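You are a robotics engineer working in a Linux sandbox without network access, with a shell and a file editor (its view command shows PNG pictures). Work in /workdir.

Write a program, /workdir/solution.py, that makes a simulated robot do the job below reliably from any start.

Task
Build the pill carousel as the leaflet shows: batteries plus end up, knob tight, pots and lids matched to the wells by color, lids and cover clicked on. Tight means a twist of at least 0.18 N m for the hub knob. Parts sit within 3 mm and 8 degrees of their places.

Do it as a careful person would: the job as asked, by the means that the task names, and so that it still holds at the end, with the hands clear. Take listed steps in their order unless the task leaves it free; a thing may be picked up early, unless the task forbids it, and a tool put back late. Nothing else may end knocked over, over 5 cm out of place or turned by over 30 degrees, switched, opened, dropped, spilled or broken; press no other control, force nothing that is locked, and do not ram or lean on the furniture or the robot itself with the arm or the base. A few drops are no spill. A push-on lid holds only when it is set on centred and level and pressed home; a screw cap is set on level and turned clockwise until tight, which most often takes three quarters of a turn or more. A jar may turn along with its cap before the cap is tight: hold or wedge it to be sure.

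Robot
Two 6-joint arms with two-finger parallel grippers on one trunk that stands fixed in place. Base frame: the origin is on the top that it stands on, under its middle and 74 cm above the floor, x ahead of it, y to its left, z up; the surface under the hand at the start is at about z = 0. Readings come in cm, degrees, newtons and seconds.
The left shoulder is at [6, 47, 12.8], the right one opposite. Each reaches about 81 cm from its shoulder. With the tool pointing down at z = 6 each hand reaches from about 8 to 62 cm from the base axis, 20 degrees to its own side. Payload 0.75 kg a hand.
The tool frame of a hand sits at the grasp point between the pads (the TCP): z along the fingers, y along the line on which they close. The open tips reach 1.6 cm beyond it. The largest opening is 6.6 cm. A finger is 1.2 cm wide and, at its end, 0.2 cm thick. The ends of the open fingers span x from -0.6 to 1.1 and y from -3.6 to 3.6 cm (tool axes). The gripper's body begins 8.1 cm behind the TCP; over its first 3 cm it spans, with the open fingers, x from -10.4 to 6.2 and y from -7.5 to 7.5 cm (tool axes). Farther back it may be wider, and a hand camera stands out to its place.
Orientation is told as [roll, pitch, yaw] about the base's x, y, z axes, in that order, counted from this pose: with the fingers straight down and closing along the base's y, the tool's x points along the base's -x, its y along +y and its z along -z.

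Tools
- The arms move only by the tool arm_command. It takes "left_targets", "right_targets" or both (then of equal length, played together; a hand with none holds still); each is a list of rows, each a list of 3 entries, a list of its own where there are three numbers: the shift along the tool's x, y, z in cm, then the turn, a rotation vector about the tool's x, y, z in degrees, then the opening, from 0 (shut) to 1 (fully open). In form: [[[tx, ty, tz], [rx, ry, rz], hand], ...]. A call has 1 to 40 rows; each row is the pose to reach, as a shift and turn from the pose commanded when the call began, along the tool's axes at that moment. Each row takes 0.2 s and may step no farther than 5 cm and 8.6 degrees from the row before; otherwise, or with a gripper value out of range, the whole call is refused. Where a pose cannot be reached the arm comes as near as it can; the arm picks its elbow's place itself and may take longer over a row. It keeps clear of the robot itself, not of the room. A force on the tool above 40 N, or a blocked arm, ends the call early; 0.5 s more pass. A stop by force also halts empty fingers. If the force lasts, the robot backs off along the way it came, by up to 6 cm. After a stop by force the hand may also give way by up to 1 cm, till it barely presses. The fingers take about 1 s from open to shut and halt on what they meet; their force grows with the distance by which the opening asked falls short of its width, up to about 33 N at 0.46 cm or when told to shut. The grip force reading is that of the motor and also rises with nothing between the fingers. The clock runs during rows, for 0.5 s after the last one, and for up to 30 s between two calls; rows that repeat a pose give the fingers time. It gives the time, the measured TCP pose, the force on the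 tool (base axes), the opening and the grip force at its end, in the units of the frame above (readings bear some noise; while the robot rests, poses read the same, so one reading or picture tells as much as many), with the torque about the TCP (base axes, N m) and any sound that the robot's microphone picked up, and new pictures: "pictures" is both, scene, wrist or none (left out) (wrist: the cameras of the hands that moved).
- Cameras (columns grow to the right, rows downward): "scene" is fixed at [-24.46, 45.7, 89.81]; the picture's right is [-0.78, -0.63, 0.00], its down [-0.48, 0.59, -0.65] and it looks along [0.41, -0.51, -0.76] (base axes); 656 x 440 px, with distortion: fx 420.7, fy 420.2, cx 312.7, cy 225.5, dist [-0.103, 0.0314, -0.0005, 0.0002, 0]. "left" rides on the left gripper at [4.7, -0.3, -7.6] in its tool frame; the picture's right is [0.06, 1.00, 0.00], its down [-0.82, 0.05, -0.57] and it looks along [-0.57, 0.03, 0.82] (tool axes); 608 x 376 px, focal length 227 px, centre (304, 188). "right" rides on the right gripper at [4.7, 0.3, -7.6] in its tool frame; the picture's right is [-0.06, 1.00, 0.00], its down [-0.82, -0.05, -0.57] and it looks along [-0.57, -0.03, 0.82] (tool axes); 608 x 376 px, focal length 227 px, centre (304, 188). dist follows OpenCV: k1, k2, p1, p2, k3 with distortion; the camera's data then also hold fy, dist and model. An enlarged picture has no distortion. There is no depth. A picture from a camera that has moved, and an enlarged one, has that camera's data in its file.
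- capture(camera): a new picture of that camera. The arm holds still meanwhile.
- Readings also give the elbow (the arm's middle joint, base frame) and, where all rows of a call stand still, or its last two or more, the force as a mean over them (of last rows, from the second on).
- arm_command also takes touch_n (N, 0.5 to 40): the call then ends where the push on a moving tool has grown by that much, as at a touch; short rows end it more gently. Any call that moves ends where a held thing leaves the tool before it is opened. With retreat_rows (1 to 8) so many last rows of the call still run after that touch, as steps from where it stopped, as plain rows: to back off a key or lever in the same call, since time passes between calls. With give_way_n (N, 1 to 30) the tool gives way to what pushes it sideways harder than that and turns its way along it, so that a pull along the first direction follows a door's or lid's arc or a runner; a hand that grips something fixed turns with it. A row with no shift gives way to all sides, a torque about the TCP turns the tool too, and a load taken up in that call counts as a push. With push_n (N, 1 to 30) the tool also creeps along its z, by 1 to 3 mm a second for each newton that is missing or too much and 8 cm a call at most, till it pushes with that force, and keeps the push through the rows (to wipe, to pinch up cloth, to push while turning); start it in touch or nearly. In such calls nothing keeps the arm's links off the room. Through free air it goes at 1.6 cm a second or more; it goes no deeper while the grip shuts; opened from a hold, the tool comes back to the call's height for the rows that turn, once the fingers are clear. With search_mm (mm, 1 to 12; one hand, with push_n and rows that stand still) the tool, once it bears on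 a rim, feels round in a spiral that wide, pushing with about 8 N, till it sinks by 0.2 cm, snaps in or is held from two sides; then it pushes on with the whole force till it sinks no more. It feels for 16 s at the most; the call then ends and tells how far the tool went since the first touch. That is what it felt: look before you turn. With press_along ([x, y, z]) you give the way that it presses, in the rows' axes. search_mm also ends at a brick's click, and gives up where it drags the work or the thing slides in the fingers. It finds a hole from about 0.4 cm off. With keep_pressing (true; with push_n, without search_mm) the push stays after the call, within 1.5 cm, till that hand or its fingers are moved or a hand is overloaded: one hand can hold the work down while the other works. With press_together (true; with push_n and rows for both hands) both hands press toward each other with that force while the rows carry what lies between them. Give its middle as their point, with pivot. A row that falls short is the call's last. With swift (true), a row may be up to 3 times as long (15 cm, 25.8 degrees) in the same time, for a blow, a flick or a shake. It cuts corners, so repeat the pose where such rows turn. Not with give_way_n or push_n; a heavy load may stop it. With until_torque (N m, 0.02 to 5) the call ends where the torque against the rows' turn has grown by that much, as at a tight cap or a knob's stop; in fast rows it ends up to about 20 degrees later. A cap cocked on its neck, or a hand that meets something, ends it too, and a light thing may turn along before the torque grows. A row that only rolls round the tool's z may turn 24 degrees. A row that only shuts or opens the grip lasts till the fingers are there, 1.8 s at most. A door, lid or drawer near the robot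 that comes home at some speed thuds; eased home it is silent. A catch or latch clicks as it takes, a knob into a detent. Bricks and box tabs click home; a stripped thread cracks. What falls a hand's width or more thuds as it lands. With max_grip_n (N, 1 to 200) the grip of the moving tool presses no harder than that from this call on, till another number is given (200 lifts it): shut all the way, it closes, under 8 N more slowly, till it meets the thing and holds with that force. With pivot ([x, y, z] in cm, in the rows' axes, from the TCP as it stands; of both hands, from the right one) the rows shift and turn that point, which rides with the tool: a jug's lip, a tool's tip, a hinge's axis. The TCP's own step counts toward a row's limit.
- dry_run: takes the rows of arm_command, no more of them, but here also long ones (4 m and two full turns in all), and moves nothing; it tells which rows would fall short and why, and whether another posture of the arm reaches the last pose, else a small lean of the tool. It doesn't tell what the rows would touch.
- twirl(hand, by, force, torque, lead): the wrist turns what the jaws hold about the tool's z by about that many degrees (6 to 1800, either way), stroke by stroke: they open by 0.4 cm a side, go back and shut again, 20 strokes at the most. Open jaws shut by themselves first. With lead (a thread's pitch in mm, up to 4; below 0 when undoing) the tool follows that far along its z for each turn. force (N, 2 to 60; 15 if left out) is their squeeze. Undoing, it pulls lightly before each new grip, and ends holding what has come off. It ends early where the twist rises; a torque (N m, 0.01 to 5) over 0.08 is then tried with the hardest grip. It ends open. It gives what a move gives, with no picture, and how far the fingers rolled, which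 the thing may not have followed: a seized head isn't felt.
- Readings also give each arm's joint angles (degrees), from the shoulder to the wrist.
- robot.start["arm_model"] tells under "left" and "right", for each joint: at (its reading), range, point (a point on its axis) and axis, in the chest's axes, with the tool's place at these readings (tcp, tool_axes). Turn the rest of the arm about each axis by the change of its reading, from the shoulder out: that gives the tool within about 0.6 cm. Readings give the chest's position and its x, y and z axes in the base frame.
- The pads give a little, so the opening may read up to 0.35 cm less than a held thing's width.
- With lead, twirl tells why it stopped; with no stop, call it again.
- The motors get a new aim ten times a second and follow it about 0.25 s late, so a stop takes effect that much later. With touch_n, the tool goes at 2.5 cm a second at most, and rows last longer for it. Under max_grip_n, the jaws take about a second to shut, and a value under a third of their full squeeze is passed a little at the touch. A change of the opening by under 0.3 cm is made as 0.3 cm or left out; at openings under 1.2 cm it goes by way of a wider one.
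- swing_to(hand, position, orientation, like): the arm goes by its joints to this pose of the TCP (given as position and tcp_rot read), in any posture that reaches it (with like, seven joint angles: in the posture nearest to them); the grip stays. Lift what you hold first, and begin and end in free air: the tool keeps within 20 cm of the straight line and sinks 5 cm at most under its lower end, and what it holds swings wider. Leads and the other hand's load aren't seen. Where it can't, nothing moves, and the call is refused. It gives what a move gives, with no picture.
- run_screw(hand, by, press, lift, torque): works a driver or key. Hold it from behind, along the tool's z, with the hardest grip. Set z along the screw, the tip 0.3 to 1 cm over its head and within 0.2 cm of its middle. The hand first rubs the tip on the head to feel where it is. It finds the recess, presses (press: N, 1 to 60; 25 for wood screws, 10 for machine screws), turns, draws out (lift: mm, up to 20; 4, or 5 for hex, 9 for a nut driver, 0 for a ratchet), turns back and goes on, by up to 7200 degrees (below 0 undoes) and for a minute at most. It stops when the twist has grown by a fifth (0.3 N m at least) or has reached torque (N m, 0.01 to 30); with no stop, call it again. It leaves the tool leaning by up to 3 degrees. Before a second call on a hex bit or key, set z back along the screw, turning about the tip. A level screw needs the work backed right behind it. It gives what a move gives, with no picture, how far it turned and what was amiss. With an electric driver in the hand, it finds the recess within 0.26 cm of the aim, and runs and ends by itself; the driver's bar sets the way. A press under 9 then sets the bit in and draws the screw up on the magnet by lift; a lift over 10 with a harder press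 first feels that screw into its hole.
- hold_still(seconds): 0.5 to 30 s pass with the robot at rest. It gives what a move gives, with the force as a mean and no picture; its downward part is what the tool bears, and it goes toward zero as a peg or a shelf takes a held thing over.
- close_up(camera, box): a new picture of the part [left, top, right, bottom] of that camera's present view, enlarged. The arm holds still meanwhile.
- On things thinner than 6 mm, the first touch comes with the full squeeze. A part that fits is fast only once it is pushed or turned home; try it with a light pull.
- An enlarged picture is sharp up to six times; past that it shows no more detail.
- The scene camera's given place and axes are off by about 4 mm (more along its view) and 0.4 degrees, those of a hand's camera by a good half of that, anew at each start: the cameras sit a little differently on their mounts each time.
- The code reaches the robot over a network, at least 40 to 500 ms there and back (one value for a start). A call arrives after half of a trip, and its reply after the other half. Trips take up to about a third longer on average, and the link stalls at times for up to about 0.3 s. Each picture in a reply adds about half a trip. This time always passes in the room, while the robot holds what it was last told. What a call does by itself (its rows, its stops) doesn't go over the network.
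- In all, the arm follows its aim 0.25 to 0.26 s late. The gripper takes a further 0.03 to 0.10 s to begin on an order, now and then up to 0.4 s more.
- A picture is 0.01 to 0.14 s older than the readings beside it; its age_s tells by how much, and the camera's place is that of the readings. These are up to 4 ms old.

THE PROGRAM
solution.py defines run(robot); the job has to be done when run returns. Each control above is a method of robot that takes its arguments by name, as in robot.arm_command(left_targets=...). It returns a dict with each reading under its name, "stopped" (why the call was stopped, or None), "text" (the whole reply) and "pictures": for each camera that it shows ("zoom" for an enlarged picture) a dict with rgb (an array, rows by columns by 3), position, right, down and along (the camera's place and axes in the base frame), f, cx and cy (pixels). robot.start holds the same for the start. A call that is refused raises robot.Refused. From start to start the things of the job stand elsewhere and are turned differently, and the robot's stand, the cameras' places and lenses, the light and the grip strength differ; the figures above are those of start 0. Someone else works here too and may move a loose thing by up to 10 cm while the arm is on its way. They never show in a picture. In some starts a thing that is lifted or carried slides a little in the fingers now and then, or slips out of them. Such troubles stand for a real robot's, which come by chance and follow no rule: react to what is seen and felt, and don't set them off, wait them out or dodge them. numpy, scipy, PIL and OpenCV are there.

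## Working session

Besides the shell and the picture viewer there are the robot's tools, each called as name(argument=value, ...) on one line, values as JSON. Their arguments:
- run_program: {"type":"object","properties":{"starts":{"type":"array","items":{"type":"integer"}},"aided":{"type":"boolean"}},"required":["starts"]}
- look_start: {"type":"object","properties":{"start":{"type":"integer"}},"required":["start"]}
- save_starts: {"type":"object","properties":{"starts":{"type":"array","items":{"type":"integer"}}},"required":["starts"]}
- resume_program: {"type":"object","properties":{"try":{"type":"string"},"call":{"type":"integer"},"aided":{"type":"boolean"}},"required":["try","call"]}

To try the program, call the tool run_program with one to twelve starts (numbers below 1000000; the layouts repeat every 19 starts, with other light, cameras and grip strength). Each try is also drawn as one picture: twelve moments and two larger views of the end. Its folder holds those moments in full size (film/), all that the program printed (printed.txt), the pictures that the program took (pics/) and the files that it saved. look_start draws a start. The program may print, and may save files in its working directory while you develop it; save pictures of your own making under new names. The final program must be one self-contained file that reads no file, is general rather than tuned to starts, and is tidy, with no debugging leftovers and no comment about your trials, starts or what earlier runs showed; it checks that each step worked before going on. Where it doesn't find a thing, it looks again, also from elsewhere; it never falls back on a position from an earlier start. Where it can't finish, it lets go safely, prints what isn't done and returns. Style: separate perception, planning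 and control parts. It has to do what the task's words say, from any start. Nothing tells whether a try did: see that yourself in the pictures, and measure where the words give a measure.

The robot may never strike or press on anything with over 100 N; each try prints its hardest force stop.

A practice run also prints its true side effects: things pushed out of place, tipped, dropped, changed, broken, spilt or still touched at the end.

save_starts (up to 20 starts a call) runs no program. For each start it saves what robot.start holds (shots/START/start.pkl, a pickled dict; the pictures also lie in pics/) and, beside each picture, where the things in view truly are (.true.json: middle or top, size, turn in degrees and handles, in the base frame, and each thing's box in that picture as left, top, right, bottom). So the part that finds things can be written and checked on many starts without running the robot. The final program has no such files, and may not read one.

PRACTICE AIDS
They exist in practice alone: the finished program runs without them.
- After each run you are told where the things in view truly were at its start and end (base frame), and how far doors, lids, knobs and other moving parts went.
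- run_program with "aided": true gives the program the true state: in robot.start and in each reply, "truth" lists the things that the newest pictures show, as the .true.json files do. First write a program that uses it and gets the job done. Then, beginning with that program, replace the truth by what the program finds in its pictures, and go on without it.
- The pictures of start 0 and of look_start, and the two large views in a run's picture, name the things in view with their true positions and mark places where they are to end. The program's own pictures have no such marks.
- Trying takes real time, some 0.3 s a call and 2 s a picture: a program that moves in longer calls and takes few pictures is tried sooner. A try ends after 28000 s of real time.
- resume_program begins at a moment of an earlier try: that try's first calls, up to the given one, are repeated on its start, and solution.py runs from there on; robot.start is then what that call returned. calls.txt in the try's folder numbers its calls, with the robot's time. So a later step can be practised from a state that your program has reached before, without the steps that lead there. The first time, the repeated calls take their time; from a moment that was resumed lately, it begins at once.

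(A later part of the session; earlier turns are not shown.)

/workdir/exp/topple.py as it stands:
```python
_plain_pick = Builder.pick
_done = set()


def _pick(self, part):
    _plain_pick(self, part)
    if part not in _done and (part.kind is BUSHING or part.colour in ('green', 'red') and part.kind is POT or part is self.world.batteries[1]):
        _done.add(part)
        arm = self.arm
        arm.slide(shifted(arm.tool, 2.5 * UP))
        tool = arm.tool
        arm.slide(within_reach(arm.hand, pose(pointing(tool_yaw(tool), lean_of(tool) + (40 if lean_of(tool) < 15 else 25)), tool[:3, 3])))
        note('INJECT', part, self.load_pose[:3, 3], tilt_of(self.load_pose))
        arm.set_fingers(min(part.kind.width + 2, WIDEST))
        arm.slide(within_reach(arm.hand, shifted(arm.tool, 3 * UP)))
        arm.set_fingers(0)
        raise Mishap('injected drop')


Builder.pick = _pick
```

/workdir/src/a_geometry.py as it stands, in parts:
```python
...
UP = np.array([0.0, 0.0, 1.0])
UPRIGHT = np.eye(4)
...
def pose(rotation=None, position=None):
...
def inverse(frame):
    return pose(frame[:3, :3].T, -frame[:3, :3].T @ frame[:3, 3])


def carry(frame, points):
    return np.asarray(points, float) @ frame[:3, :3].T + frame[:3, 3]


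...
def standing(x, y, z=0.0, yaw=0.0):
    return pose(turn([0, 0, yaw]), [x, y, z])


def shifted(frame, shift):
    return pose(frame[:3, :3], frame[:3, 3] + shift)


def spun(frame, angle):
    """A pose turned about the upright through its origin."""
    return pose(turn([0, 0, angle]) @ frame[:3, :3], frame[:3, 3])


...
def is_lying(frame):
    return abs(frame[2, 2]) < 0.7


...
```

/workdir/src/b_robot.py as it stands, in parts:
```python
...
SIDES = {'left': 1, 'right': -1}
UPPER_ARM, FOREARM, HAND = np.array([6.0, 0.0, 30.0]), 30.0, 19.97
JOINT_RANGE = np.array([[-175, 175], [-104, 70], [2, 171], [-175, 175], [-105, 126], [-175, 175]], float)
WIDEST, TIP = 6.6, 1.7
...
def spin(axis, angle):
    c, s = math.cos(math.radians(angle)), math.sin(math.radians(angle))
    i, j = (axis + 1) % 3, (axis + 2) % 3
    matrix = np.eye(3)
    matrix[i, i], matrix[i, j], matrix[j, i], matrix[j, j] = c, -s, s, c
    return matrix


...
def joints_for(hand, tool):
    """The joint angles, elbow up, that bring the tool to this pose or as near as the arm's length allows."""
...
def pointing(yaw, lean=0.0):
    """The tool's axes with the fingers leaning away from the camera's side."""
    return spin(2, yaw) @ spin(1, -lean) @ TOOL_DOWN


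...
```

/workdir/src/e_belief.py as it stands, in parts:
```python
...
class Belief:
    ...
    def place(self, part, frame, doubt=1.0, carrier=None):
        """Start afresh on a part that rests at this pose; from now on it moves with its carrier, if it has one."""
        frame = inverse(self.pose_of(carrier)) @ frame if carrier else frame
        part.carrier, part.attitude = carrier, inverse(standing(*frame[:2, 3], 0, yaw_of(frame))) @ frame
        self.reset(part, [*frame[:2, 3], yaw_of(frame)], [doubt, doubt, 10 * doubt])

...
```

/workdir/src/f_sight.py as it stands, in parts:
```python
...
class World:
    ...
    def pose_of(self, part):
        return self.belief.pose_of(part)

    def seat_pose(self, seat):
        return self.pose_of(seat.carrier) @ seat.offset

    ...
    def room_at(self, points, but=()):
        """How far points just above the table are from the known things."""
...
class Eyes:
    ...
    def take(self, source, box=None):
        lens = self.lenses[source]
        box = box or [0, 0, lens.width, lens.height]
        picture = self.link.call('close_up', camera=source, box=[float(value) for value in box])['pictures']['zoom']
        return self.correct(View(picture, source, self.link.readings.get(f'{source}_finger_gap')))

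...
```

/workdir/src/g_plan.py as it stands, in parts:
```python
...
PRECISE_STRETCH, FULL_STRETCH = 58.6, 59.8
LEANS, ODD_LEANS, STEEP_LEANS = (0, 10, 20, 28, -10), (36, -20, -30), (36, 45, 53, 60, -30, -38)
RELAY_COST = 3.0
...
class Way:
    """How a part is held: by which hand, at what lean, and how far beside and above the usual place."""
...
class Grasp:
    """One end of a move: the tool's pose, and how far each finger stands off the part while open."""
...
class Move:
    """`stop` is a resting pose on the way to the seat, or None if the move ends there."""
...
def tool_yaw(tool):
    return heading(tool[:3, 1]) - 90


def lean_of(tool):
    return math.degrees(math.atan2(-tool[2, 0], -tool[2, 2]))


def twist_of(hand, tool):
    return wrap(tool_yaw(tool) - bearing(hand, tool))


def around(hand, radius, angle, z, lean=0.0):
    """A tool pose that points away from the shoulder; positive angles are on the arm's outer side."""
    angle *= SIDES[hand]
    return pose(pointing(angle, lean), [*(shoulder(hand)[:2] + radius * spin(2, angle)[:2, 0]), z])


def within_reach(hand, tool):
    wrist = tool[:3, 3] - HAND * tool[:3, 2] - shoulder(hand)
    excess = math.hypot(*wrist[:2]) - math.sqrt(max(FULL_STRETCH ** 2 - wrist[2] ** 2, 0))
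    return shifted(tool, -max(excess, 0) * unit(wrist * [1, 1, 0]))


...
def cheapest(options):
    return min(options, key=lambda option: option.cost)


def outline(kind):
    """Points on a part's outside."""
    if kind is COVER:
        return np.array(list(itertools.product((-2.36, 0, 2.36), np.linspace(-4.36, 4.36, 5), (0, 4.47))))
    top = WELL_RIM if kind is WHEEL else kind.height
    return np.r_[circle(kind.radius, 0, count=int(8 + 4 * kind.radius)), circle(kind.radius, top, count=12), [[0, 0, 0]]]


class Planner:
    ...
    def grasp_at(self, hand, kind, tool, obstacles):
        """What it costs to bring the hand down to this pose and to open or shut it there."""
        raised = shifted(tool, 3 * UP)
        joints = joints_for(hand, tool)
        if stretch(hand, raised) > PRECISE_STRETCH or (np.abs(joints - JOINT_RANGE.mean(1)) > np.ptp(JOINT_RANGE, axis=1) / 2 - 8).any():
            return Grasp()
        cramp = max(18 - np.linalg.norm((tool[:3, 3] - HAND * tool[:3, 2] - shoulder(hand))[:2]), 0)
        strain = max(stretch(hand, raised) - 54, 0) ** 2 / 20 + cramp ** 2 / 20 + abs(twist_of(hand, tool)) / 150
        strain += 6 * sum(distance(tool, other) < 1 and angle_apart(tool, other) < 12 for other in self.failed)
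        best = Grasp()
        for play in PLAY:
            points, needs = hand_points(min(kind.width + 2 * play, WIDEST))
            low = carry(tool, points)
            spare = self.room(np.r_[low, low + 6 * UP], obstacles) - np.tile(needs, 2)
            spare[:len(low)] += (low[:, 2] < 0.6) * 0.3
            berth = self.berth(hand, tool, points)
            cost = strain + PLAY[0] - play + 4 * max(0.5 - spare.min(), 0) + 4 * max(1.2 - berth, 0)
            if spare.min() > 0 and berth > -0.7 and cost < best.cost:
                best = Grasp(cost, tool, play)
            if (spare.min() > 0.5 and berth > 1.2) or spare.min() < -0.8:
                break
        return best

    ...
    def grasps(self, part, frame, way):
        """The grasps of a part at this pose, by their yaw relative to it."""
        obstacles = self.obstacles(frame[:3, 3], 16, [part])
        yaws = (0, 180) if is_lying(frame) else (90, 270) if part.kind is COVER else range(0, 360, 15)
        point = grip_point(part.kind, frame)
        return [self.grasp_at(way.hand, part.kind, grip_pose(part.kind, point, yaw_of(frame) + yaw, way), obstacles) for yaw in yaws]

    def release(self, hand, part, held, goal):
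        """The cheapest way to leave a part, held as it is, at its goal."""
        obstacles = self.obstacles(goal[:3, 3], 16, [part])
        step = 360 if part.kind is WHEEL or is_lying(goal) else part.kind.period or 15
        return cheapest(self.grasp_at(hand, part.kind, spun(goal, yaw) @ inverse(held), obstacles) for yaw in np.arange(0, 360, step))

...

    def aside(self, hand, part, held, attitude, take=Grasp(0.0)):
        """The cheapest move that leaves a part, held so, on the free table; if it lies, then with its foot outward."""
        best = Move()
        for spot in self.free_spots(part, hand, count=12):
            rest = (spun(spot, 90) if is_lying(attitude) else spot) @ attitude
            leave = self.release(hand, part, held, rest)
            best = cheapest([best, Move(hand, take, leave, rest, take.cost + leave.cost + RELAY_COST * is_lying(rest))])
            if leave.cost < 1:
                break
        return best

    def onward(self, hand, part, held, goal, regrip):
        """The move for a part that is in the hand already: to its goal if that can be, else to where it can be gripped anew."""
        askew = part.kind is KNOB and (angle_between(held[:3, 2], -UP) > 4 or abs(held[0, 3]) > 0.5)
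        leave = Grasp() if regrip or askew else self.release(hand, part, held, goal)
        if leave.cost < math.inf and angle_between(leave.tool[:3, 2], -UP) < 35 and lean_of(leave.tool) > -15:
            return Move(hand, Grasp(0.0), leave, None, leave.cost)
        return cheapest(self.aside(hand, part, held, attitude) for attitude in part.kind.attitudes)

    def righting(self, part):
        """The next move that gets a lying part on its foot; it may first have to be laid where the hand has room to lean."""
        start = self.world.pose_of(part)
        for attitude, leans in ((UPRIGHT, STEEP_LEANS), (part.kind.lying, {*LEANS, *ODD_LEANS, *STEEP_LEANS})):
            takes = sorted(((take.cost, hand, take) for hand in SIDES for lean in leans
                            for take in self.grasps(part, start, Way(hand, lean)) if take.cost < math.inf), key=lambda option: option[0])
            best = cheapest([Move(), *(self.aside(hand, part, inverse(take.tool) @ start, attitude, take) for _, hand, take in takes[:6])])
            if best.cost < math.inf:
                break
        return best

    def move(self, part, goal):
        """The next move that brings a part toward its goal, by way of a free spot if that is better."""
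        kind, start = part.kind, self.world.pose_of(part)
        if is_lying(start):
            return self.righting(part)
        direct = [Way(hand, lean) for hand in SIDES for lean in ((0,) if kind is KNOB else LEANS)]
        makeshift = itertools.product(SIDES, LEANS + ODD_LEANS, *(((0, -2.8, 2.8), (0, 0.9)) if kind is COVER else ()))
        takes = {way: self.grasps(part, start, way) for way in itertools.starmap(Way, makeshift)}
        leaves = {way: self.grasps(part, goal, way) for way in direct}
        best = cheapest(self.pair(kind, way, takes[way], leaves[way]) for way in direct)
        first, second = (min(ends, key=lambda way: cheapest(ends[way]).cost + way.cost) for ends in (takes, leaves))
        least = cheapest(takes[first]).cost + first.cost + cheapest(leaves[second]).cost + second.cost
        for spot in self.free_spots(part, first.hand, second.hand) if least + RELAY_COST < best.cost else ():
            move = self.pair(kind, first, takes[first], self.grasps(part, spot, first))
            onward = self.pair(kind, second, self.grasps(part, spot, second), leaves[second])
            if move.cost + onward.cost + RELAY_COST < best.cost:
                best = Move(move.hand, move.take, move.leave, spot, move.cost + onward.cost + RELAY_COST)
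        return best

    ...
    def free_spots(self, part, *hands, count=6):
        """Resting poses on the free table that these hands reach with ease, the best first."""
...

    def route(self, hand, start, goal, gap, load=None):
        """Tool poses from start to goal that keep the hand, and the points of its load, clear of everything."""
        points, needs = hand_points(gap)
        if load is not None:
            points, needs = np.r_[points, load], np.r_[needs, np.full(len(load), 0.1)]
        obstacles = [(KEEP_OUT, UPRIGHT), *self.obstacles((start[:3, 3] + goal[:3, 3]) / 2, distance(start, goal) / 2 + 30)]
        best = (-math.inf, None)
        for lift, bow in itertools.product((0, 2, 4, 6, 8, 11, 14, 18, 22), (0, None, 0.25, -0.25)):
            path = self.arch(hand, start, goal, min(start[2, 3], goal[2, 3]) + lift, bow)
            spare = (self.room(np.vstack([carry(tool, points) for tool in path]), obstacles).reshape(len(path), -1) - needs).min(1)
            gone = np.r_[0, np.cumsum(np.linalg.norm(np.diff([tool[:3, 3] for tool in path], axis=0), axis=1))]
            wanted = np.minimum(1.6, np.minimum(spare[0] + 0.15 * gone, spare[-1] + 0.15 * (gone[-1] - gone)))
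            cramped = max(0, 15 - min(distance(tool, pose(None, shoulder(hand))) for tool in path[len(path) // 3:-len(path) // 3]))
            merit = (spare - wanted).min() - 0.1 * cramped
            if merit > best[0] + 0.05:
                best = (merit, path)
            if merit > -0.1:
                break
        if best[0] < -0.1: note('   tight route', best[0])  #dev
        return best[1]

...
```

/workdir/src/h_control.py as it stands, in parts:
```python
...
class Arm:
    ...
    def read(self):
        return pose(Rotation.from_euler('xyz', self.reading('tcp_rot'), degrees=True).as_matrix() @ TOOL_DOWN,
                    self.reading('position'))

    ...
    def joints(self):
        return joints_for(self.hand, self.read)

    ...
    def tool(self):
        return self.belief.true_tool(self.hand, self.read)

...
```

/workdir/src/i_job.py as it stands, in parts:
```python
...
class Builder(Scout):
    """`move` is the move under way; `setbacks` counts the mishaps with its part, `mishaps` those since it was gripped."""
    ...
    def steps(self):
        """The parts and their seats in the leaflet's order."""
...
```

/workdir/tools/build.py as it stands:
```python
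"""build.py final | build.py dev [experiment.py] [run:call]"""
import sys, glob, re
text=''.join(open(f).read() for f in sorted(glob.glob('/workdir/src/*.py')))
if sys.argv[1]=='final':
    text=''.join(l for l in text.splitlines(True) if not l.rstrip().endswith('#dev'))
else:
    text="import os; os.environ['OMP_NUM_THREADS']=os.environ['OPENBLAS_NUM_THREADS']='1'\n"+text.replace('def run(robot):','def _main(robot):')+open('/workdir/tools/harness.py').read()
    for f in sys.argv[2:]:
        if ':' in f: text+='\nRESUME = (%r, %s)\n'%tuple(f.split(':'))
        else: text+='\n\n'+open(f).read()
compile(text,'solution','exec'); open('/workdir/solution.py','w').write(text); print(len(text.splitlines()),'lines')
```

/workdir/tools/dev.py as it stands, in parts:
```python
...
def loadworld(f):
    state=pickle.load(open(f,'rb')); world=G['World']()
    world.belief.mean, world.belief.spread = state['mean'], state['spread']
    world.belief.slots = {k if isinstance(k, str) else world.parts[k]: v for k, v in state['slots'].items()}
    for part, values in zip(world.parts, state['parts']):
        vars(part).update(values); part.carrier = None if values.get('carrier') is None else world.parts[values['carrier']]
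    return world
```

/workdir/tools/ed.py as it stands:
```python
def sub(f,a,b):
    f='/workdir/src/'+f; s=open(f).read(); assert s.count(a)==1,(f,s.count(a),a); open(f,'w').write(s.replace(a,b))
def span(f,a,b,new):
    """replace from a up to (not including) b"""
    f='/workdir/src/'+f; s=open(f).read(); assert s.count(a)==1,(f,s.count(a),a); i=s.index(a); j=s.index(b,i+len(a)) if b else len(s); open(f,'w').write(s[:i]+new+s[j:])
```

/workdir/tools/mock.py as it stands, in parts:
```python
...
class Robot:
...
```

```bash
cd /workdir/tools && grep -n "JOINT_RANGE\|STEEP_LEANS\|ODD_LEANS\|\.aside(\|\.route(\|\.arch(" ../src/*.py | cut -c1-170 && cat > /tmp/e.py <<'E'
from ed import *
sub('b_robot.py',"JOINT_RANGE = np.array([[-175, 175], [-104, 70], [2, 171], [-175, 175], [-105, 126], [-175, 175]], float)",
 "LEAST_JOINTS, MOST_JOINTS = np.array([[-167, -96, 10, -100, 10, -167], [167, 62, 163, 100, 118, 167]])")
sub('g_plan.py',"LEANS, ODD_LEANS, STEEP_LEANS = (0, 10, 20, 28, -10), (36, -20, -30), (36, 45, 53, 60, -30, -38)",
 "LEANS, ODD_LEANS, STEEP_LEANS = (0, 10, 20, 28, -10), (36, -20, -30), (53, 60, -30, -38)")
sub('g_plan.py',"(np.abs(joints - JOINT_RANGE.mean(1)) > np.ptp(JOINT_RANGE, axis=1) / 2 - 8).any():","(joints < LEAST_JOINTS).any() or (joints > MOST_JOINTS).any():")
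sub('g_plan.py',"""        strain += 6 * sum(""","""        strain += max(25 - joints[4], 0) / 20
        strain += 6 * sum(""")
span('g_plan.py',"    def aside(self","    def onward(",'''    def takes(self, part, frame, leans):
        """The possible grasps of a part at this pose with these leans, each with its hand, the cheapest first."""
        options = [(take, hand) for hand in SIDES for lean in leans for take in self.grasps(part, frame, Way(hand, lean))]
        return sorted((option for option in options if option[0].cost < math.inf), key=lambda option: option[0].cost)

    def raising_takes(self, part, frame):
        """The grasps of a lying part that lean toward its foot so far that it can be stood up."""
        return [(take, hand) for take, hand in self.takes(part, frame, STEEP_LEANS) if take.tool[:3, 2] @ frame[:3, 2] < 0]

    def aside(self, hand, part, held, attitude, take=Grasp(0.0)):
        """The cheapest move that leaves a part, held so, on the free table; if it lies, then where it can be stood up from."""
        best = Move()
        for spot, yaw in itertools.product(self.free_spots(part, hand, count=12), range(0, 360, 45 if is_lying(attitude) else 360)):
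            rest = spun(spot, yaw) @ attitude
            leave = self.release(hand, part, held, rest)
            effort = leave.cost
            if is_lying(rest) and effort < math.inf:
                effort += min((take.cost for take, _ in self.raising_takes(part, rest)), default=math.inf)
            best = cheapest([best, Move(hand, take, leave, rest, take.cost + effort + RELAY_COST * is_lying(rest))])
            if effort < 1:
                break
        return best

''')
span('g_plan.py',"        for attitude, leans in ((UPRIGHT, STEEP_LEANS)","    def move(self",'''        for attitude, takes in ((UPRIGHT, self.raising_takes(part, start)),
                                (part.kind.lying, self.takes(part, start, LEANS + ODD_LEANS))):
            best = cheapest([Move(), *(self.aside(hand, part, inverse(take.tool) @ start, attitude, take) for take, hand in takes[:4])])
            if best.cost < math.inf:
                break
        return best

''')
sub('g_plan.py','''    def route(self, hand, start, goal, gap, load=None):
''','''    def route(self, hand, start, goal, gap, load=None):
        """Tool poses from start to goal. The hand doesn't swing round while it leans steeply, for the wrist could flip."""
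        eased = [pose(pointing(tool_yaw(tool), 20), tool[:3, 3] + 3 * UP) for tool in (start, goal) if lean_of(tool) > 40]
        stops = [start, *eased, goal]
        return [tool for a, b in zip(stops, stops[1:]) for tool in self.leg(hand, a, b, gap, load)]

    def leg(self, hand, start, goal, gap, load):
''')
E
PYTHONPATH=.:$PYTHONPATH python /tmp/e.py && cat > mt.py <<'E'
"""mt.py SEED RUN...: can the planner stand up a part that has toppled near its place?"""
import os; os.environ['OMP_NUM_THREADS']='1'
from mock import *
import re
rng=np.random.default_rng(int(sys.argv[1])); n=bad=0; counts={}
def check(P,hand,a,b,gap,load=None):
    path=P.route(hand,a,b,gap,load); J=np.array([joints_for(hand,t) for t in path])
    return J[:,4].min(), np.abs(J[:,3]).max(), np.abs(J[:,5]).max()
for run in sys.argv[2:]:
    cks=[(int(m.group(1)),m.group(2)) for m in re.finditer(r'CHECKPOINT (\d+) (.*)',open(f'/workdir/runs/{run}/notes.txt').read())]
    for call,name in cks:
        if not(name in('battery','bushing') or (name.endswith('pot') and rng.random()<.3)): continue
        w=loadworld(f'/workdir/runs/{run}/ck_{call}.pkl'); job=Builder(Robot()); job.world=job.planner.world=w; P=job.planner
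        part,seat=next((p,s) for p,s in job.steps() if p.state!='fitted')
        if part.state!='loose': continue
        f0=w.pose_of(part)
        for _ in range(200):
            f=standing(*(f0[:3,3]*[1,1,0]+rng.uniform(0,6)*spin(2,rng.uniform(0,360))[:,0]),rng.uniform(0,360))@part.kind.lying
            pts=carry(f,outline(part.kind)); room=w.room_at(pts,[part]).min()
            if room>0.5 and f[0,3]>3: break
        else: continue
        w.belief.place(part,f); n+=1; t=time.process_time(); log=[]; worst=[]
        for k in range(5):
            mv=P.move(part,w.seat_pose(seat))
            if mv.cost==math.inf: log.append('NONE'); break
            log.append((mv.hand[0],round(lean_of(mv.take.tool)),round(twist_of(mv.hand,mv.take.tool)),round(lean_of(mv.leave.tool)),round(twist_of(mv.hand,mv.leave.tool)),round(mv.cost,1)))
            held=inverse(mv.take.tool)@w.pose_of(part); park=around(mv.hand,27,-12,20); g=part.kind.width
            up=within_reach(mv.hand,shifted(mv.take.tool,6.5*UP)); over=within_reach(mv.hand,shifted(mv.leave.tool,2*UP))
            r=[check(P,mv.hand,park,up,g+1.8)]; part.state='held'
            r+=[check(P,mv.hand,mv.take.tool,over,g,carry(held,outline(part.kind)))]; part.state='loose'
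            w.belief.place(part,mv.stop)
            r+=[check(P,mv.hand,shifted(mv.leave.tool,5.5*UP),park,g+1.2)]; r=np.array(r); worst.append((round(r[:,0].min()),round(r[:,1].max()),round(r[:,2].max())))
            if not is_lying(mv.stop): break
        ok=not is_lying(w.pose_of(part)); bad+=not ok
        print('ok ' if ok else 'BAD',run,part,f[:2,3],'room',round(room,1),log,worst,round(time.process_time()-t),'s',flush=True)
print(n,bad)
E
(timeout 500 python mt.py 1 027_start78 027_start80 027_start82 027_start83 027_start84 027_start86 > /tmp/mt1.txt 2>&1 &) ; timeout 500 python mt.py 2 028_start100 028_start101 028_start104 028_start105 028_start106 028_start107 > /tmp/mt2.txt 2>&1; sleep 5; cat /tmp/mt1.txt /tmp/mt2.txt | cut -c1-220
```

```text
../src/b_robot.py:9:JOINT_RANGE = np.array([[-175, 175], [-104, 70], [2, 171], [-175, 175], [-105, 126], [-175, 175]], float)
../src/g_plan.py:8:LEANS, ODD_LEANS, STEEP_LEANS = (0, 10, 20, 28, -10), (36, -20, -30), (36, 45, 53, 60, -30, -38)
../src/g_plan.py:118:        if stretch(hand, raised) > PRECISE_STRETCH or (np.abs(joints - JOINT_RANGE.mean(1)) > np.ptp(JOINT_RANGE, axis=1) / 2 - 8).any():
../src/g_plan.py:179:        return cheapest(self.aside(hand, part, held, attitude) for attitude in part.kind.attitudes)
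../src/g_plan.py:184:        for attitude, leans in ((UPRIGHT, STEEP_LEANS), (part.kind.lying, {*LEANS, *ODD_LEANS, *STEEP_LEANS})):
../src/g_plan.py:187:            best = cheapest([Move(), *(self.aside(hand, part, inverse(take.tool) @ start, attitude, take) for _, hand, take in takes[:6])])
../src/g_plan.py:198:        makeshift = itertools.product(SIDES, LEANS + ODD_LEANS, *(((0, -2.8, 2.8), (0, 0.9)) if kind is COVER else ()))
../src/g_plan.py:255:            path = self.arch(hand, start, goal, min(start[2, 3], goal[2, 3]) + lift, bow)
../src/i_job.py:40:            arm.travel(self.planner.route(hand, arm.tool, goal, arm.gap, load), 3.2)
../src/i_job.py:42:            arm.travel(self.planner.route(hand, arm.tool, goal, max(arm.gap, arm.opening)), 4.2)
ok  027_start78 battery [38.37 47.17] room 3.2 [('l', 0, 47, 0, -44, np.float64(3.9)), ('l', -30, -43, 60, 62, np.float64(0.7))] [(51, 0, 47), (52, 59, 153)] 1 s
ok  027_start78 battery [ 8.5  31.07] room 2.3 [('l', 36, -119, 36, -45, np.float64(9.6)), ('l', -38, -42, 52, -62, np.float64(0.7))] [(44, 54, 159), (55, 56, 144)] 2 s
ok  027_start78 bushing [54.27 43.25] room 3.2 [('l', -30, -156, 60, -46, np.float64(1.3))] [(25, 87, 137)] 0 s
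ok  027_start78 green pot [ 20.39 -38.7 ] room 2.9 [('r', 28, -100, 28, -46, np.float64(8.1)), ('r', 53, -47, -37, 14, np.float64(0.4))] [(42, 40, 143), (42, 77, 153)] 6 s
ok  027_start78 pink pot [ 31.46 -15.3 ] room 3.2 [('l', 36, -19, 36, -46, np.float64(3.8)), ('l', 53, -46, -37, 74, np.float64(0.8))] [(38, 47, 90), (42, 80, 126)] 2 s
ok  027_start78 blue pot [ 32.91 -22.58] room 0.9 [('r', -38, -52, 52, 46, np.float64(0.7))] [(42, 79, 134)] 0 s
ok  027_start80 battery [18.8  30.46] room 5.7 [('l', -30, -31, -30, -45, np.float64(3.8)), ('l', 53, -47, -37, 0, np.float64(0.3))] [(70, 16, 27), (41, 80, 154)] 4 s
ok  027_start80 battery [38.62 61.76] room 6.3 [('l', -38, 159, 52, -77, np.float64(1.8))] [(20, 91, 147)] 0 s
ok  027_start80 bushing [22.96 41.99] room 5.3 [('l', -30, -55, 60, -78, np.float64(0.9))] [(55, 50, 155)] 0 s
ok  027_start80 orange pot [  9.65 -32.12] room 1.4 [('r', 36, 133, 36, -45, np.float64(10.2)), ('r', -38, -43, 52, -77, np.float64(0.8))] [(46, 51, 164), (55, 48, 149)] 3 s
ok  027_start80 red pot [ 13.13 -16.25] room 5.8 [('r', 53, -78, -37, 15, np.float64(0.6))] [(53, 55, 145)] 0 s
ok  027_start80 purple pot [ 16.61 -25.97] room 5.9 [('r', -30, -135, 60, -47, np.float64(6.0))] [(40, 81, 153)] 0 s
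ok  027_start80 blue pot [ 26.5  -21.11] room 2.1 [('r', -38, -20, 52, 46, np.float64(1.7))] [(43, 78, 137)] 0 s
ok  027_start82 battery [33.92 54.13] room 1.4 [('l', -30, 125, -30, 45, np.float64(6.4)), ('l', 53, 47, -37, 15, np.float64(0.4))] [(41, 47, 84), (40, 81, 153)] 1 s
ok  027_start82 battery [22.6  52.59] room 7.0 [('l', -38, -13, 52, -77, np.float64(0.6))] [(56, 48, 147)] 0 s
ok  027_start82 bushing [18.64 38.03] room 0.7 [('l', 0, -21, 0, -44, np.float64(3.7)), ('l', -30, -43, 60, -78, np.float64(0.8))] [(47, 0, 44), (54, 50, 155)] 2 s
ok  027_start82 green pot [ 22.89 -28.8 ] room 3.8 [('r', 53, 69, -37, -29, np.float64(0.7))] [(51, 57, 152)] 0 s
ok  027_start82 orange pot [ 25.77 -45.75] room 5.7 [('r', -30, -33, -30, -44, np.float64(3.8)), ('r', 53, -47, -37, 0, np.float64(0.3))] [(71, 16, 30), (42, 77, 153)] 1 s
ok  028_start100 battery [22.57 47.23] room 5.2 [('l', 53, 124, -37, 0, np.float64(0.8))] [(58, 24, 164)] 0 s
ok  028_start100 battery [17.81 37.61] room 3.8 [('l', -38, -48, 52, -62, np.float64(0.7))] [(56, 56, 144)] 0 s
ok  028_start100 bushing [ 22.49 -17.9 ] room 3.8 [('r', -30, 35, 60, -47, np.float64(0.5))] [(44, 85, 147)] 0 s
ok  028_start100 orange pot [ 28.05 -51.01] room 5.6 [('r', -30, -19, -30, -45, np.float64(3.7)), ('r', 53, -46, -37, 0, np.float64(0.3))] [(74, 17, 35), (40, 84, 137)] 3 s
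ok  028_start101 battery [34.16 57.41] room 4.2 [('l', -20, -18, -20, 45, np.float64(3.7)), ('l', 53, 47, -37, 15, np.float64(0.4))] [(68, 13, 32), (40, 81, 153)] 2 s
ok  028_start101 battery [27.58 42.28] room 4.9 [('l', -30, 118, 60, -78, np.float64(8.4))] [(48, 51, 153)] 0 s
ok  028_start101 bushing [20.24 38.82] room 4.9 [('l', -38, 91, 52, -78, np.float64(8.5))] [(53, 48, 148)] 0 s
ok  028_start104 battery [16.45 37.76] room 3.7 [('l', -38, 2, 52, -77, np.float64(0.5))] [(56, 48, 147)] 0 s
ok  028_start104 battery [12.6 30.1] room 5.4 [('l', 36, -104, 36, -45, np.float64(4.3)), ('l', -38, -42, 52, -62, np.float64(0.7))] [(44, 54, 152), (55, 56, 144)] 2 s
ok  028_start104 bushing [36.7  56.27] room 11.7 [('l', -30, 170, 60, -63, np.float64(2.3))] [(11, 61, 154)] 0 s
ok  028_start104 green pot [ 15.88 -24.4 ] room 8.4 [('r', -30, 7, -30, 44, np.float64(3.7)), ('r', 53, 47, -37, 0, np.float64(0.3))] [(76, 16, 27), (43, 76, 153)] 1 s
ok  028_start105 battery [4.89 9.9 ] room 5.6 [('l', -38, 160, 52, -46, np.float64(1.7))] [(18, 91, 131)] 1 s
ok  028_start105 battery [23.12 44.07] room 3.1 [('l', 36, -126, 36, -45, np.float64(7.2)), ('l', -30, -43, 60, -62, np.float64(0.7))] [(42, 56, 161), (54, 62, 151)] 1 s
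ok  028_start105 bushing [46.54  9.34] room 3.9 [('l', 20, -17, 20, -45, np.float64(3.7)), ('l', -30, -43, 60, -47, np.float64(0.6))] [(40, 26, 76), (47, 78, 153)] 1 s
ok  028_start105 green pot [  5.26 -27.95] room 5.5 [('r', -30, -2, -30, -44, np.float64(3.6)), ('r', 53, -47, -37, -44, np.float64(0.6))] [(72, 16, 28), (41, 79, 151)] 2 s
ok  028_start105 purple pot [  9.48 -30.28] room 5.2 [('r', 53, 125, -37, 0, np.float64(0.8))] [(58, 24, 164)] 1 s
ok  028_start105 blue pot [ 23.2  -27.74] room 1.8 [('r', -38, -39, 52, 46, np.float64(0.6))] [(46, 73, 142)] 0 s
ok  028_start106 battery [22.04 33.16] room 2.9 [('l', -30, -18, 60, 62, np.float64(0.5))] [(53, 61, 152)] 0 s
ok  028_start106 battery [22.47 59.68] room 6.6 [('l', -20, -38, -20, -43, np.float64(3.8)), ('l', -38, -42, 52, -77, np.float64(0.8))] [(63, 12, 31), (56, 48, 147)] 1 s
ok  028_start106 bushing [31.45 29.79] room 7.5 [('l', -30, 47, 60, -47, np.float64(0.6))] [(45, 83, 150)] 0 s
ok  028_start106 red pot [ 24.92 -12.63] room 4.0 [('r', 53, -87, -37, 44, np.float64(0.9))] [(58, 51, 137)] 1 s
ok  028_start106 blue pot [ 28.01 -23.64] room 5.5 [('r', 53, 55, -37, 0, np.float64(0.4))] [(45, 73, 146)] 0 s
ok  028_start107 battery [16.28 28.75] room 4.6 [('l', -30, 50, -30, -45, np.float64(3.9)), ('l', 53, -47, -37, 0, np.float64(0.3))] [(67, 17, 27), (41, 78, 155)] 1 s
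ok  028_start107 battery [23.16 48.17] room 5.3 [('l', -30, -43, 60, 62, np.float64(0.7))] [(53, 61, 152)] 0 s
ok  028_start107 bushing [25.3  39.88] room 1.7 [('l', -30, 10, 60, -78, np.float64(0.6))] [(53, 50, 155)] 0 s
ok  028_start107 yellow pot [ 32.2  -32.81] room 4.0 [('r', -38, 105, 52, 107, np.float64(1.4))] [(51, 46, 147)] 0 s
26 0
```

```bash
cd /workdir && pkill -f mt.py; python tools/build.py dev exp/topple.py
```

```text
2301 lines
```

run_program(starts=[19,27,111,30])

```text
start 19: the program ran to its end; ended at 1489 s after 732 calls; force stops 0; side effects: none; picture: runs/034_start19/film.png
truly, at the start (base frame, cm): carousel base middle [24.3, 0.3, 3.5], turned -89.0 degrees; battery middle [7.4, 32.0, 2.5], turned -8.0 degrees; battery middle [18.6, 44.8, 2.5], turned 54.0 degrees; pill pot middle [4.7, -12.6, 1.7], turned -177.0 degrees; pill pot middle [24.3, -51.5, 1.7], turned 61.0 degrees; pill pot middle [25.1, -35.3, 1.7], turned -51.0 degrees; pill pot middle [16.4, -35.0, 1.7], turned 18.0 degrees; pill pot middle [26.8, -29.0, 1.7], turned -95.0 degrees; pill pot middle [9.3, -21.4, 1.7], turned -71.0 degrees; pill pot middle [19.8, -17.4, 1.7], turned -73.0 degrees; brass bushing middle [6.8, -3.4, 1.9], turned 101.0 degrees; day wheel middle [32.5, 27.1, 1.8], turned -80.0 degrees; pill pot lid middle [35.2, -50.2, 0.6], turned -17.0 degrees; pill pot lid middle [47.2, -27.7, 0.6], turned -124.0 degrees; pill pot lid middle [30.8, -18.9, 0.6], turned -98.0 degrees; pill pot lid middle [33.9, -35.7, 0.6], turned -82.0 degrees
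truly, at the end (base frame, cm): carousel base middle [24.3, 0.3, 3.5], turned -89.0 degrees; pill pot middle [19.3, 3.2, 4.5], turned 134.0 degrees; pill pot middle [21.6, 8.3, 4.5], turned -119.0 degrees; pill pot middle [27.0, 9.7, 4.5], turned 28.0 degrees; pill pot middle [31.4, 6.4, 4.5], turned -175.0 degrees; pill pot middle [31.5, 0.7, 4.5], turned -78.0 degrees; pill pot middle [27.2, -2.8, 4.5], turned -27.0 degrees; pill pot middle [21.8, -1.7, 4.5], turned -58.0 degrees; day wheel middle [25.7, 3.4, 4.2], turned -89.0 degrees; pill pot lid middle [19.3, 3.2, 5.9], turned 74.0 degrees; pill pot lid middle [21.6, 8.3, 5.9], turned -124.0 degrees; pill pot lid middle [27.0, 9.7, 5.9], turned -96.0 degrees; pill pot lid middle [31.4, 6.4, 5.9], turned -7.0 degrees; pill pot lid middle [31.5, 0.7, 5.9], turned 22.0 degrees; pill pot lid middle [27.2, -2.8, 5.9], turned 176.0 degrees; pill pot lid middle [21.8, -1.7, 5.9], turned 71.0 degrees
The carousel is built.

start 27: the program ran to its end; ended at 1343 s after 697 calls; force stops 0; side effects: none; picture: runs/034_start27/film.png
truly, at the start (base frame, cm): carousel base middle [32.5, -14.1, 3.5], turned -90.0 degrees; battery middle [30.5, 38.4, 2.5], turned 121.0 degrees; battery middle [13.0, 31.0, 2.5], turned 100.0 degrees; pill pot middle [9.0, -21.4, 1.7], turned -177.0 degrees; pill pot middle [18.6, -54.8, 1.7], turned -15.0 degrees; pill pot middle [29.8, -52.4, 1.7], turned -113.0 degrees; pill pot middle [12.2, -34.1, 1.7], turned -179.0 degrees; pill pot middle [23.4, -45.0, 1.7], turned -114.0 degrees; pill pot middle [22.6, -36.0, 1.7], turned -88.0 degrees; pill pot middle [30.8, -32.7, 1.7], turned -167.0 degrees; brass bushing middle [22.8, 5.5, 1.9], turned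 -119.0 degrees; day wheel middle [39.6, 14.9, 1.8], turned -62.0 degrees; pill pot lid middle [47.8, -58.2, 0.6], turned -95.0 degrees; pill pot lid middle [47.7, -41.1, 0.6], turned -105.0 degrees; pill pot lid middle [38.0, -32.5, 0.6], turned -102.0 degrees; pill pot lid middle [38.6, -49.9, 0.6], turned -81.0 degrees
truly, at the end (base frame, cm): carousel base middle [32.5, -14.2, 3.5], turned -90.0 degrees; pill pot middle [27.7, -11.0, 4.5], turned 118.0 degrees; pill pot middle [30.3, -6.1, 4.5], turned 165.0 degrees; pill pot middle [35.7, -4.9, 4.5], turned 4.0 degrees; pill pot middle [39.9, -8.5, 4.5], turned 90.0 degrees; pill pot middle [39.8, -14.1, 4.5], turned -54.0 degrees; pill pot middle [35.3, -17.5, 4.5], turned 16.0 degrees; pill pot middle [30.0, -16.1, 4.5], turned -170.0 degrees; day wheel middle [34.1, -11.1, 4.2], turned -91.0 degrees; pill pot lid middle [27.7, -11.0, 5.9], turned 9.0 degrees; pill pot lid middle [30.3, -6.1, 5.9], turned -78.0 degrees; pill pot lid middle [35.7, -4.9, 5.9], turned 150.0 degrees; pill pot lid middle [39.9, -8.5, 5.9], turned 7.0 degrees; pill pot lid middle [39.8, -14.1, 5.9], turned -165.0 degrees; pill pot lid middle [35.3, -17.5, 5.9], turned -2.0 degrees; pill pot lid middle [30.0, -16.1, 5.9], turned 34.0 degrees
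The carousel is built.

start 111: the program ran to its end; ended at 1784 s after 832 calls; force stops 0; side effects: none; picture: runs/034_start111/film.png
truly, at the start (base frame, cm): carousel base middle [27.7, 12.0, 3.5], turned -90.0 degrees; battery middle [7.8, 19.6, 2.5], turned 159.0 degrees; battery middle [11.3, 33.6, 1.3], turned 3.0 degrees; pill pot middle [10.2, -1.9, 1.7], turned 41.0 degrees; pill pot middle [4.7, -29.8, 1.7], turned -31.0 degrees; pill pot middle [24.5, -30.0, 1.7], turned -73.0 degrees; pill pot middle [16.6, -32.8, 1.7], turned 131.0 degrees; pill pot middle [25.7, -19.8, 1.7], turned -112.0 degrees; pill pot middle [10.1, -17.5, 1.7], turned 144.0 degrees; pill pot middle [19.0, -6.3, 1.7], turned -178.0 degrees; brass bushing middle [10.5, 11.5, 1.9], turned -152.0 degrees; day wheel middle [43.5, 57.3, 1.8], turned -89.0 degrees; pill pot lid middle [34.2, -31.8, 0.6], turned -99.0 degrees; pill pot lid middle [40.8, -18.1, 0.6], turned -103.0 degrees; pill pot lid middle [31.4, -8.1, 0.6], turned -68.0 degrees; pill pot lid middle [33.5, -24.6, 0.6], turned -84.0 degrees
truly, at the end (base frame, cm): carousel base middle [27.7, 12.1, 3.5], turned -90.0 degrees; pill pot middle [22.9, 15.2, 4.5], turned -27.0 degrees; pill pot middle [30.7, 21.4, 4.5], turned -28.0 degrees; pill pot middle [35.1, 17.9, 4.5], turned -153.0 degrees; pill pot middle [35.1, 12.4, 4.5], turned -127.0 degrees; pill pot middle [30.7, 9.0, 4.5], turned 159.0 degrees; pill pot middle [25.3, 10.1, 4.5], turned -179.0 degrees; day wheel middle [29.3, 15.2, 4.2], turned -90.0 degrees; pill pot lid middle [22.9, 15.2, 5.9], turned -71.0 degrees; pill pot lid middle [25.4, 20.2, 5.9], turned -29.0 degrees; pill pot lid middle [30.7, 21.4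, 5.9], turned -6.0 degrees; pill pot lid middle [35.1, 17.9, 5.9], turned -40.0 degrees; pill pot lid middle [35.1, 12.4, 5.9], turned 165.0 degrees; pill pot lid middle [30.7, 9.0, 5.9], turned -93.0 degrees; pill pot lid middle [25.3, 10.1, 5.9], turned 12.0 degrees; battery cover middle [29.2, 1.6, 5.7], turned 90.0 degrees
The carousel is built.

start 30: the program ran to its end; ended at 1584 s after 788 calls; force stops 0; side effects: none; picture: runs/034_start30/film.png
truly, at the start (base frame, cm): carousel base middle [31.4, 7.8, 3.5], turned -79.0 degrees; battery middle [24.0, 59.2, 2.5], turned -108.0 degrees; battery middle [21.3, 30.9, 2.5], turned 89.0 degrees; pill pot middle [23.7, -12.5, 1.7], turned 113.0 degrees; pill pot middle [17.1, -33.2, 1.7], turned -1.0 degrees; pill pot middle [26.9, -30.7, 1.7], turned -75.0 degrees; pill pot middle [7.0, -20.3, 1.7], turned -60.0 degrees; pill pot middle [29.8, -24.4, 1.7], turned -99.0 degrees; pill pot middle [15.2, -23.6, 1.7], turned -29.0 degrees; pill pot middle [31.2, -13.0, 1.7], turned 162.0 degrees; brass bushing middle [34.3, 28.0, 1.9], turned 62.0 degrees; day wheel middle [49.4, 41.1, 1.8], turned -177.0 degrees; pill pot lid middle [35.0, -36.2, 0.6], turned 85.0 degrees; pill pot lid middle [55.6, -20.5, 0.6], turned -105.0 degrees; pill pot lid middle [38.5, -29.4, 0.6], turned -79.0 degrees; pill pot lid middle [47.9, -16.0, 0.6], turned 3.0 degrees
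truly, at the end (base frame, cm): carousel base middle [31.3, 8.0, 3.5], turned -79.0 degrees; battery middle [32.9, -2.4, 4.9], turned 70.0 degrees; pill pot middle [26.0, 10.2, 4.5], turned 122.0 degrees; pill pot middle [27.4, 15.5, 4.5], turned 69.0 degrees; pill pot middle [32.4, 17.7, 4.5], turned -34.0 degrees; pill pot middle [37.4, 15.1, 4.5], turned -18.0 degrees; pill pot middle [38.4, 9.7, 4.5], turned -89.0 degrees; pill pot middle [34.9, 5.5, 4.5], turned -5.0 degrees; pill pot middle [29.3, 5.6, 4.5], turned -172.0 degrees; brass bushing middle [32.2, 11.3, 4.3], turned 62.0 degrees; day wheel middle [32.3, 11.3, 4.2], turned -79.0 degrees; pill pot lid middle [26.0, 10.2, 5.9], turned 156.0 degrees; pill pot lid middle [27.4, 15.5, 5.9], turned -170.0 degrees; pill pot lid middle [32.4, 17.7, 5.9], turned 11.0 degrees; pill pot lid middle [37.4, 15.1, 5.9], turned -7.0 degrees; pill pot lid middle [38.4, 9.7, 5.9], turned 12.0 degrees
The carousel is built.
```

```bash
cd /workdir && for s in 19 27 111 30; do echo "== $s"; grep -E "INJECT|MISHAP|tight|MOVE.*stop \[" runs/034_start$s/notes.txt | sed 's/  */ /g' | cut -c1-150; done
```

```text
== 19
[64 p28 233s] MOVE battery left cost 7.02 lean -20.00 twist -5.61 95.09 play 0.90 0.90 stop [13.5 -6. ]
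[98 p34 288s] MOVE battery left cost 5.04 lean -0.00 twist -6.41 5.77 play 0.90 0.90 stop [13.5 -6. ]
[107 p35 301s] MISHAP the left arm fell short 
[109 p35 304s] MOVE battery left cost 0.00 lean -0.35 twist False -0.01 play 0.00 0.90 stop [ 6. 24.]
[116 p36 315s] MOVE battery left cost 3.42 lean -0.00 twist 0.12 5.77 play 0.90 0.90 stop [13.5 -6. ]
[136 p39 343s] tight route -0.18
[148 p42 361s] MOVE cover left cost 5.45 lean -0.00 twist 7.00 80.40 play 0.90 0.90 stop [13.5 -9. ]
[199 p50 441s] INJECT bushing [ 5.97 -2.76 2.92] 24.40
[202 p50 444s] MISHAP injected drop heard: snap
[205 p50 447s] tight route -0.97
[209 p51 454s] MOVE bushing right cost 4.18 lean 36.00 twist 65.80 45.10 play 0.90 0.90 stop [ 40.51 -13.9 ]
[221 p53 475s] MOVE bushing left cost 0.87 lean -37.00 twist -30.68 -73.74 play 0.90 0.90 stop [39. 12.]
[356 p75 739s] MISHAP the right arm fell short 
[373 p78 776s] MOVE yellow pot right cost 3.50 lean -0.00 twist -1.91 5.58 play 0.90 0.90 stop [10.5 -7.5]
[432 p89 889s] INJECT red pot [ 5.24 -10.18 3.5 ] 40.30
[435 p89 893s] MISHAP injected drop 
[449 p91 915s] tight route -0.52
[516 p106 1063s] MOVE green lid right cost 4.00 lean -0.00 twist -6.62 -5.68 play 0.90 0.90 stop [13.5 -7.5]
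[555 p112 1140s] MOVE yellow lid right cost 4.22 lean -0.00 twist 26.32 -5.68 play 0.90 0.90 stop [13.5 -7.5]
== 27
[59 p26 212s] MOVE battery left cost 3.09 lean -0.00 twist 4.63 2.35 play 0.90 0.90 stop [16.5 -3. ]
[91 p32 275s] MOVE battery left cost 3.10 lean -0.00 twist 3.22 2.35 play 0.90 0.90 stop [16.5 -3. ]
[101 p33 290s] INJECT battery [15.53 28.08 3.51] 39.95
[104 p33 293s] MISHAP injected drop 
[111 p34 303s] MOVE battery left cost 3.66 lean -30.00 twist -7.61 -44.66 play 0.90 0.90 stop [18.87 21.58]
[123 p36 319s] MOVE battery left cost 0.41 lean -37.00 twist -47.24 14.58 play 0.90 0.90 stop [19.5 21. ]
[136 p38 339s] MOVE battery left cost 3.08 lean -0.00 twist -0.05 2.35 play 0.90 0.90 stop [16.5 -3. ]
[156 p41 368s] tight route -0.18
[169 p44 389s] MOVE cover left cost 4.32 lean -0.00 twist 9.04 75.45 play 0.90 0.90 stop [18. 0.]
[220 p52 461s] INJECT bushing [24.17 7.8 3.51] 40.45
[223 p52 464s] MISHAP injected drop heard: snap
[231 p53 475s] MOVE bushing left cost 0.79 lean 60.00 twist -38.26 61.43 play 0.90 0.90 stop [24. 6.]
[285 p64 571s] MOVE knob left cost 3.12 lean -0.00 twist 6.49 2.39 play 0.90 0.90 stop [16.5 1.5]
[384 p77 772s] MISHAP the right arm fell short 
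[444 p89 890s] INJECT red pot [ 9.9 -19.46 3.29] 40.23
[447 p89 893s] MISHAP injected drop 
== 111
[85 p34 223s] MOVE battery left cost 0.63 lean 60.00 twist -17.22 -77.60 play 0.90 0.90 stop [18. 28.5]
[93 p35 235s] INJECT battery [11.44 34.41 1.45] 49.74
[96 p35 238s] MISHAP injected drop 
[103 p36 246s] MOVE battery left cost 0.62 lean 60.00 twist -14.83 -77.60 play 0.90 0.90 stop [18. 28.5]
[122 p39 275s] tight route -0.17
[171 p48 356s] INJECT bushing [11.49 9.33 3.34] 40.25
[174 p48 359s] MISHAP injected drop heard: snap
[181 p49 367s] MOVE bushing left cost 2.14 lean 60.00 twist -171.12 46.45 play 0.90 0.90 stop [ 7.5 10.5]
[181 p49 367s] tight route -2.75
[188 p50 379s] tight route -2.07
[307 p70 654s] MOVE green pot right cost 3.34 lean -0.00 twist 7.07 -4.05 play 0.90 0.90 stop [15. 4.5]
[317 p71 671s] MISHAP the right arm fell short 
[319 p71 674s] MOVE green pot right cost 0.00 lean 0.05 twist False -0.04 play 0.00 0.90 stop [ 16.5 -27. ]
[326 p72 688s] MOVE green pot right cost 3.29 lean -0.00 twist 0.24 -4.05 play 0.90 0.90 stop [15. 4.5]
[357 p78 744s] MOVE yellow pot right cost 3.23 lean -0.00 twist 2.64 -4.05 play 0.90 0.90 stop [15. 4.5]
[389 p84 806s] MOVE orange pot right cost 3.27 lean -0.00 twist -3.85 -4.05 play 0.90 0.90 stop [15. 4.5]
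[431 p91 881s] INJECT red pot [12.01 -3.75 3.21] 40.32
[434 p91 885s] MISHAP injected drop 
[484 p100 992s] MOVE purple pot right cost 3.15 lean -0.00 twist -6.60 -2.40 play 0.90 0.90 stop [16.5 0. ]
[515 p106 1059s] MOVE blue pot right cost 4.30 lean -0.00 twist 6.42 -4.14 play 0.90 0.90 stop [15. 0.]
[548 p112 1120s] MOVE green lid right cost 3.61 lean -0.00 twist 6.03 -4.14 play 0.90 0.90 stop [15. 0.]
[586 p118 1215s] MOVE yellow lid right cost 3.88 lean -0.00 twist 18.44 -4.14 play 0.90 0.90 stop [15. 0.]
[624 p124 1294s] MOVE orange lid right cost 3.84 lean -0.00 twist 5.79 -4.14 play 0.90 0.90 stop [15. 0.]
[664 p130 1388s] MOVE red lid right cost 3.81 lean -0.00 twist 1.89 -4.14 play 0.90 0.90 stop [15. 0.]
[705 p136 1476s] MOVE pink lid right cost 3.64 lean -0.00 twist -2.60 -4.14 play 0.90 0.90 stop [15. 0.]
[745 p142 1558s] MOVE purple lid right cost 5.73 lean -0.00 twist -119.76 -4.14 play 0.90 0.90 stop [15. 0.]
[788 p148 1652s] MOVE blue lid right cost 3.88 lean -0.00 twist 0.15 -4.14 play 0.90 0.90 stop [15. 0.]
== 30
[86 p31 189s] MISHAP the left arm fell short 
[144 p40 286s] INJECT bushing [36.39 27.03 3.41] 40.04
[147 p40 290s] MISHAP injected drop heard: snap
[156 p42 302s] MOVE bushing left cost 0.32 lean 60.00 twist 1.71 -46.67 play 0.90 0.90 stop [33. 30.]
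[162 p43 310s] MISHAP the fingers missed the bushing heard: snap
[167 p44 316s] MOVE bushing left cost 3.61 lean -10.00 twist 3.35 -44.12 play 0.90 0.90 stop [41.48 28.83]
[177 p46 332s] MISHAP stopped in row 9 (left hand): the held thing left the tool; the commanded pose is now the measured one heard: snap
[184 p47 340s] MOVE bushing left cost 0.61 lean 60.00 twist -44.43 46.35 play 0.90 0.90 stop [40.5 28.5]
[304 p68 601s] MOVE green pot right cost 3.24 lean -0.00 twist 0.93 1.04 play 0.90 0.90 stop [19.5 -1.5]
[314 p69 618s] INJECT green pot [ 6.77 -18.26 3.2 ] 40.01
[317 p69 621s] MISHAP injected drop 
[324 p70 630s] MOVE green pot right cost 3.23 lean -0.00 twist -0.35 1.04 play 0.90 0.90 stop [19.5 -1.5]
[356 p76 688s] MOVE yellow pot right cost 3.17 lean -0.00 twist 6.16 1.04 play 0.90 0.90 stop [19.5 -1.5]
[389 p82 748s] MOVE orange pot right cost 3.30 lean -0.00 twist 7.22 1.04 play 0.90 0.90 stop [19.5 -1.5]
[432 p89 821s] MISHAP the right arm fell short 
[466 p96 890s] MOVE purple pot right cost 3.16 lean -0.00 twist 5.44 1.04 play 0.90 0.90 stop [19.5 -1.5]
[497 p102 955s] MOVE blue pot right cost 4.15 lean -0.00 twist 0.88 1.04 play 0.90 0.90 stop [19.5 -1.5]
[529 p108 1019s] MOVE green lid right cost 3.61 lean -0.00 twist 1.34 -2.35 play 0.90 0.90 stop [16.5 -3. ]
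[565 p114 1089s] MOVE yellow lid right cost 3.95 lean -0.00 twist -0.14 -2.35 play 0.90 0.90 stop [16.5 -3. ]
[603 p120 1172s] MOVE orange lid right cost 5.02 lean -0.00 twist 61.94 -2.35 play 0.90 0.90 stop [16.5 -3. ]
[643 p126 1262s] MOVE red lid right cost 3.67 lean -0.00 twist -5.26 -2.35 play 0.90 0.90 stop [16.5 -3. ]
[706 p136 1402s] MOVE purple lid right cost 3.88 lean -0.00 twist -4.99 -2.35 play 0.90 0.90 stop [16.5 -3. ]
[743 p142 1483s] MOVE blue lid right cost 3.78 lean -0.00 twist -6.38 -2.35 play 0.90 0.90 stop [16.5 -3. ]
```

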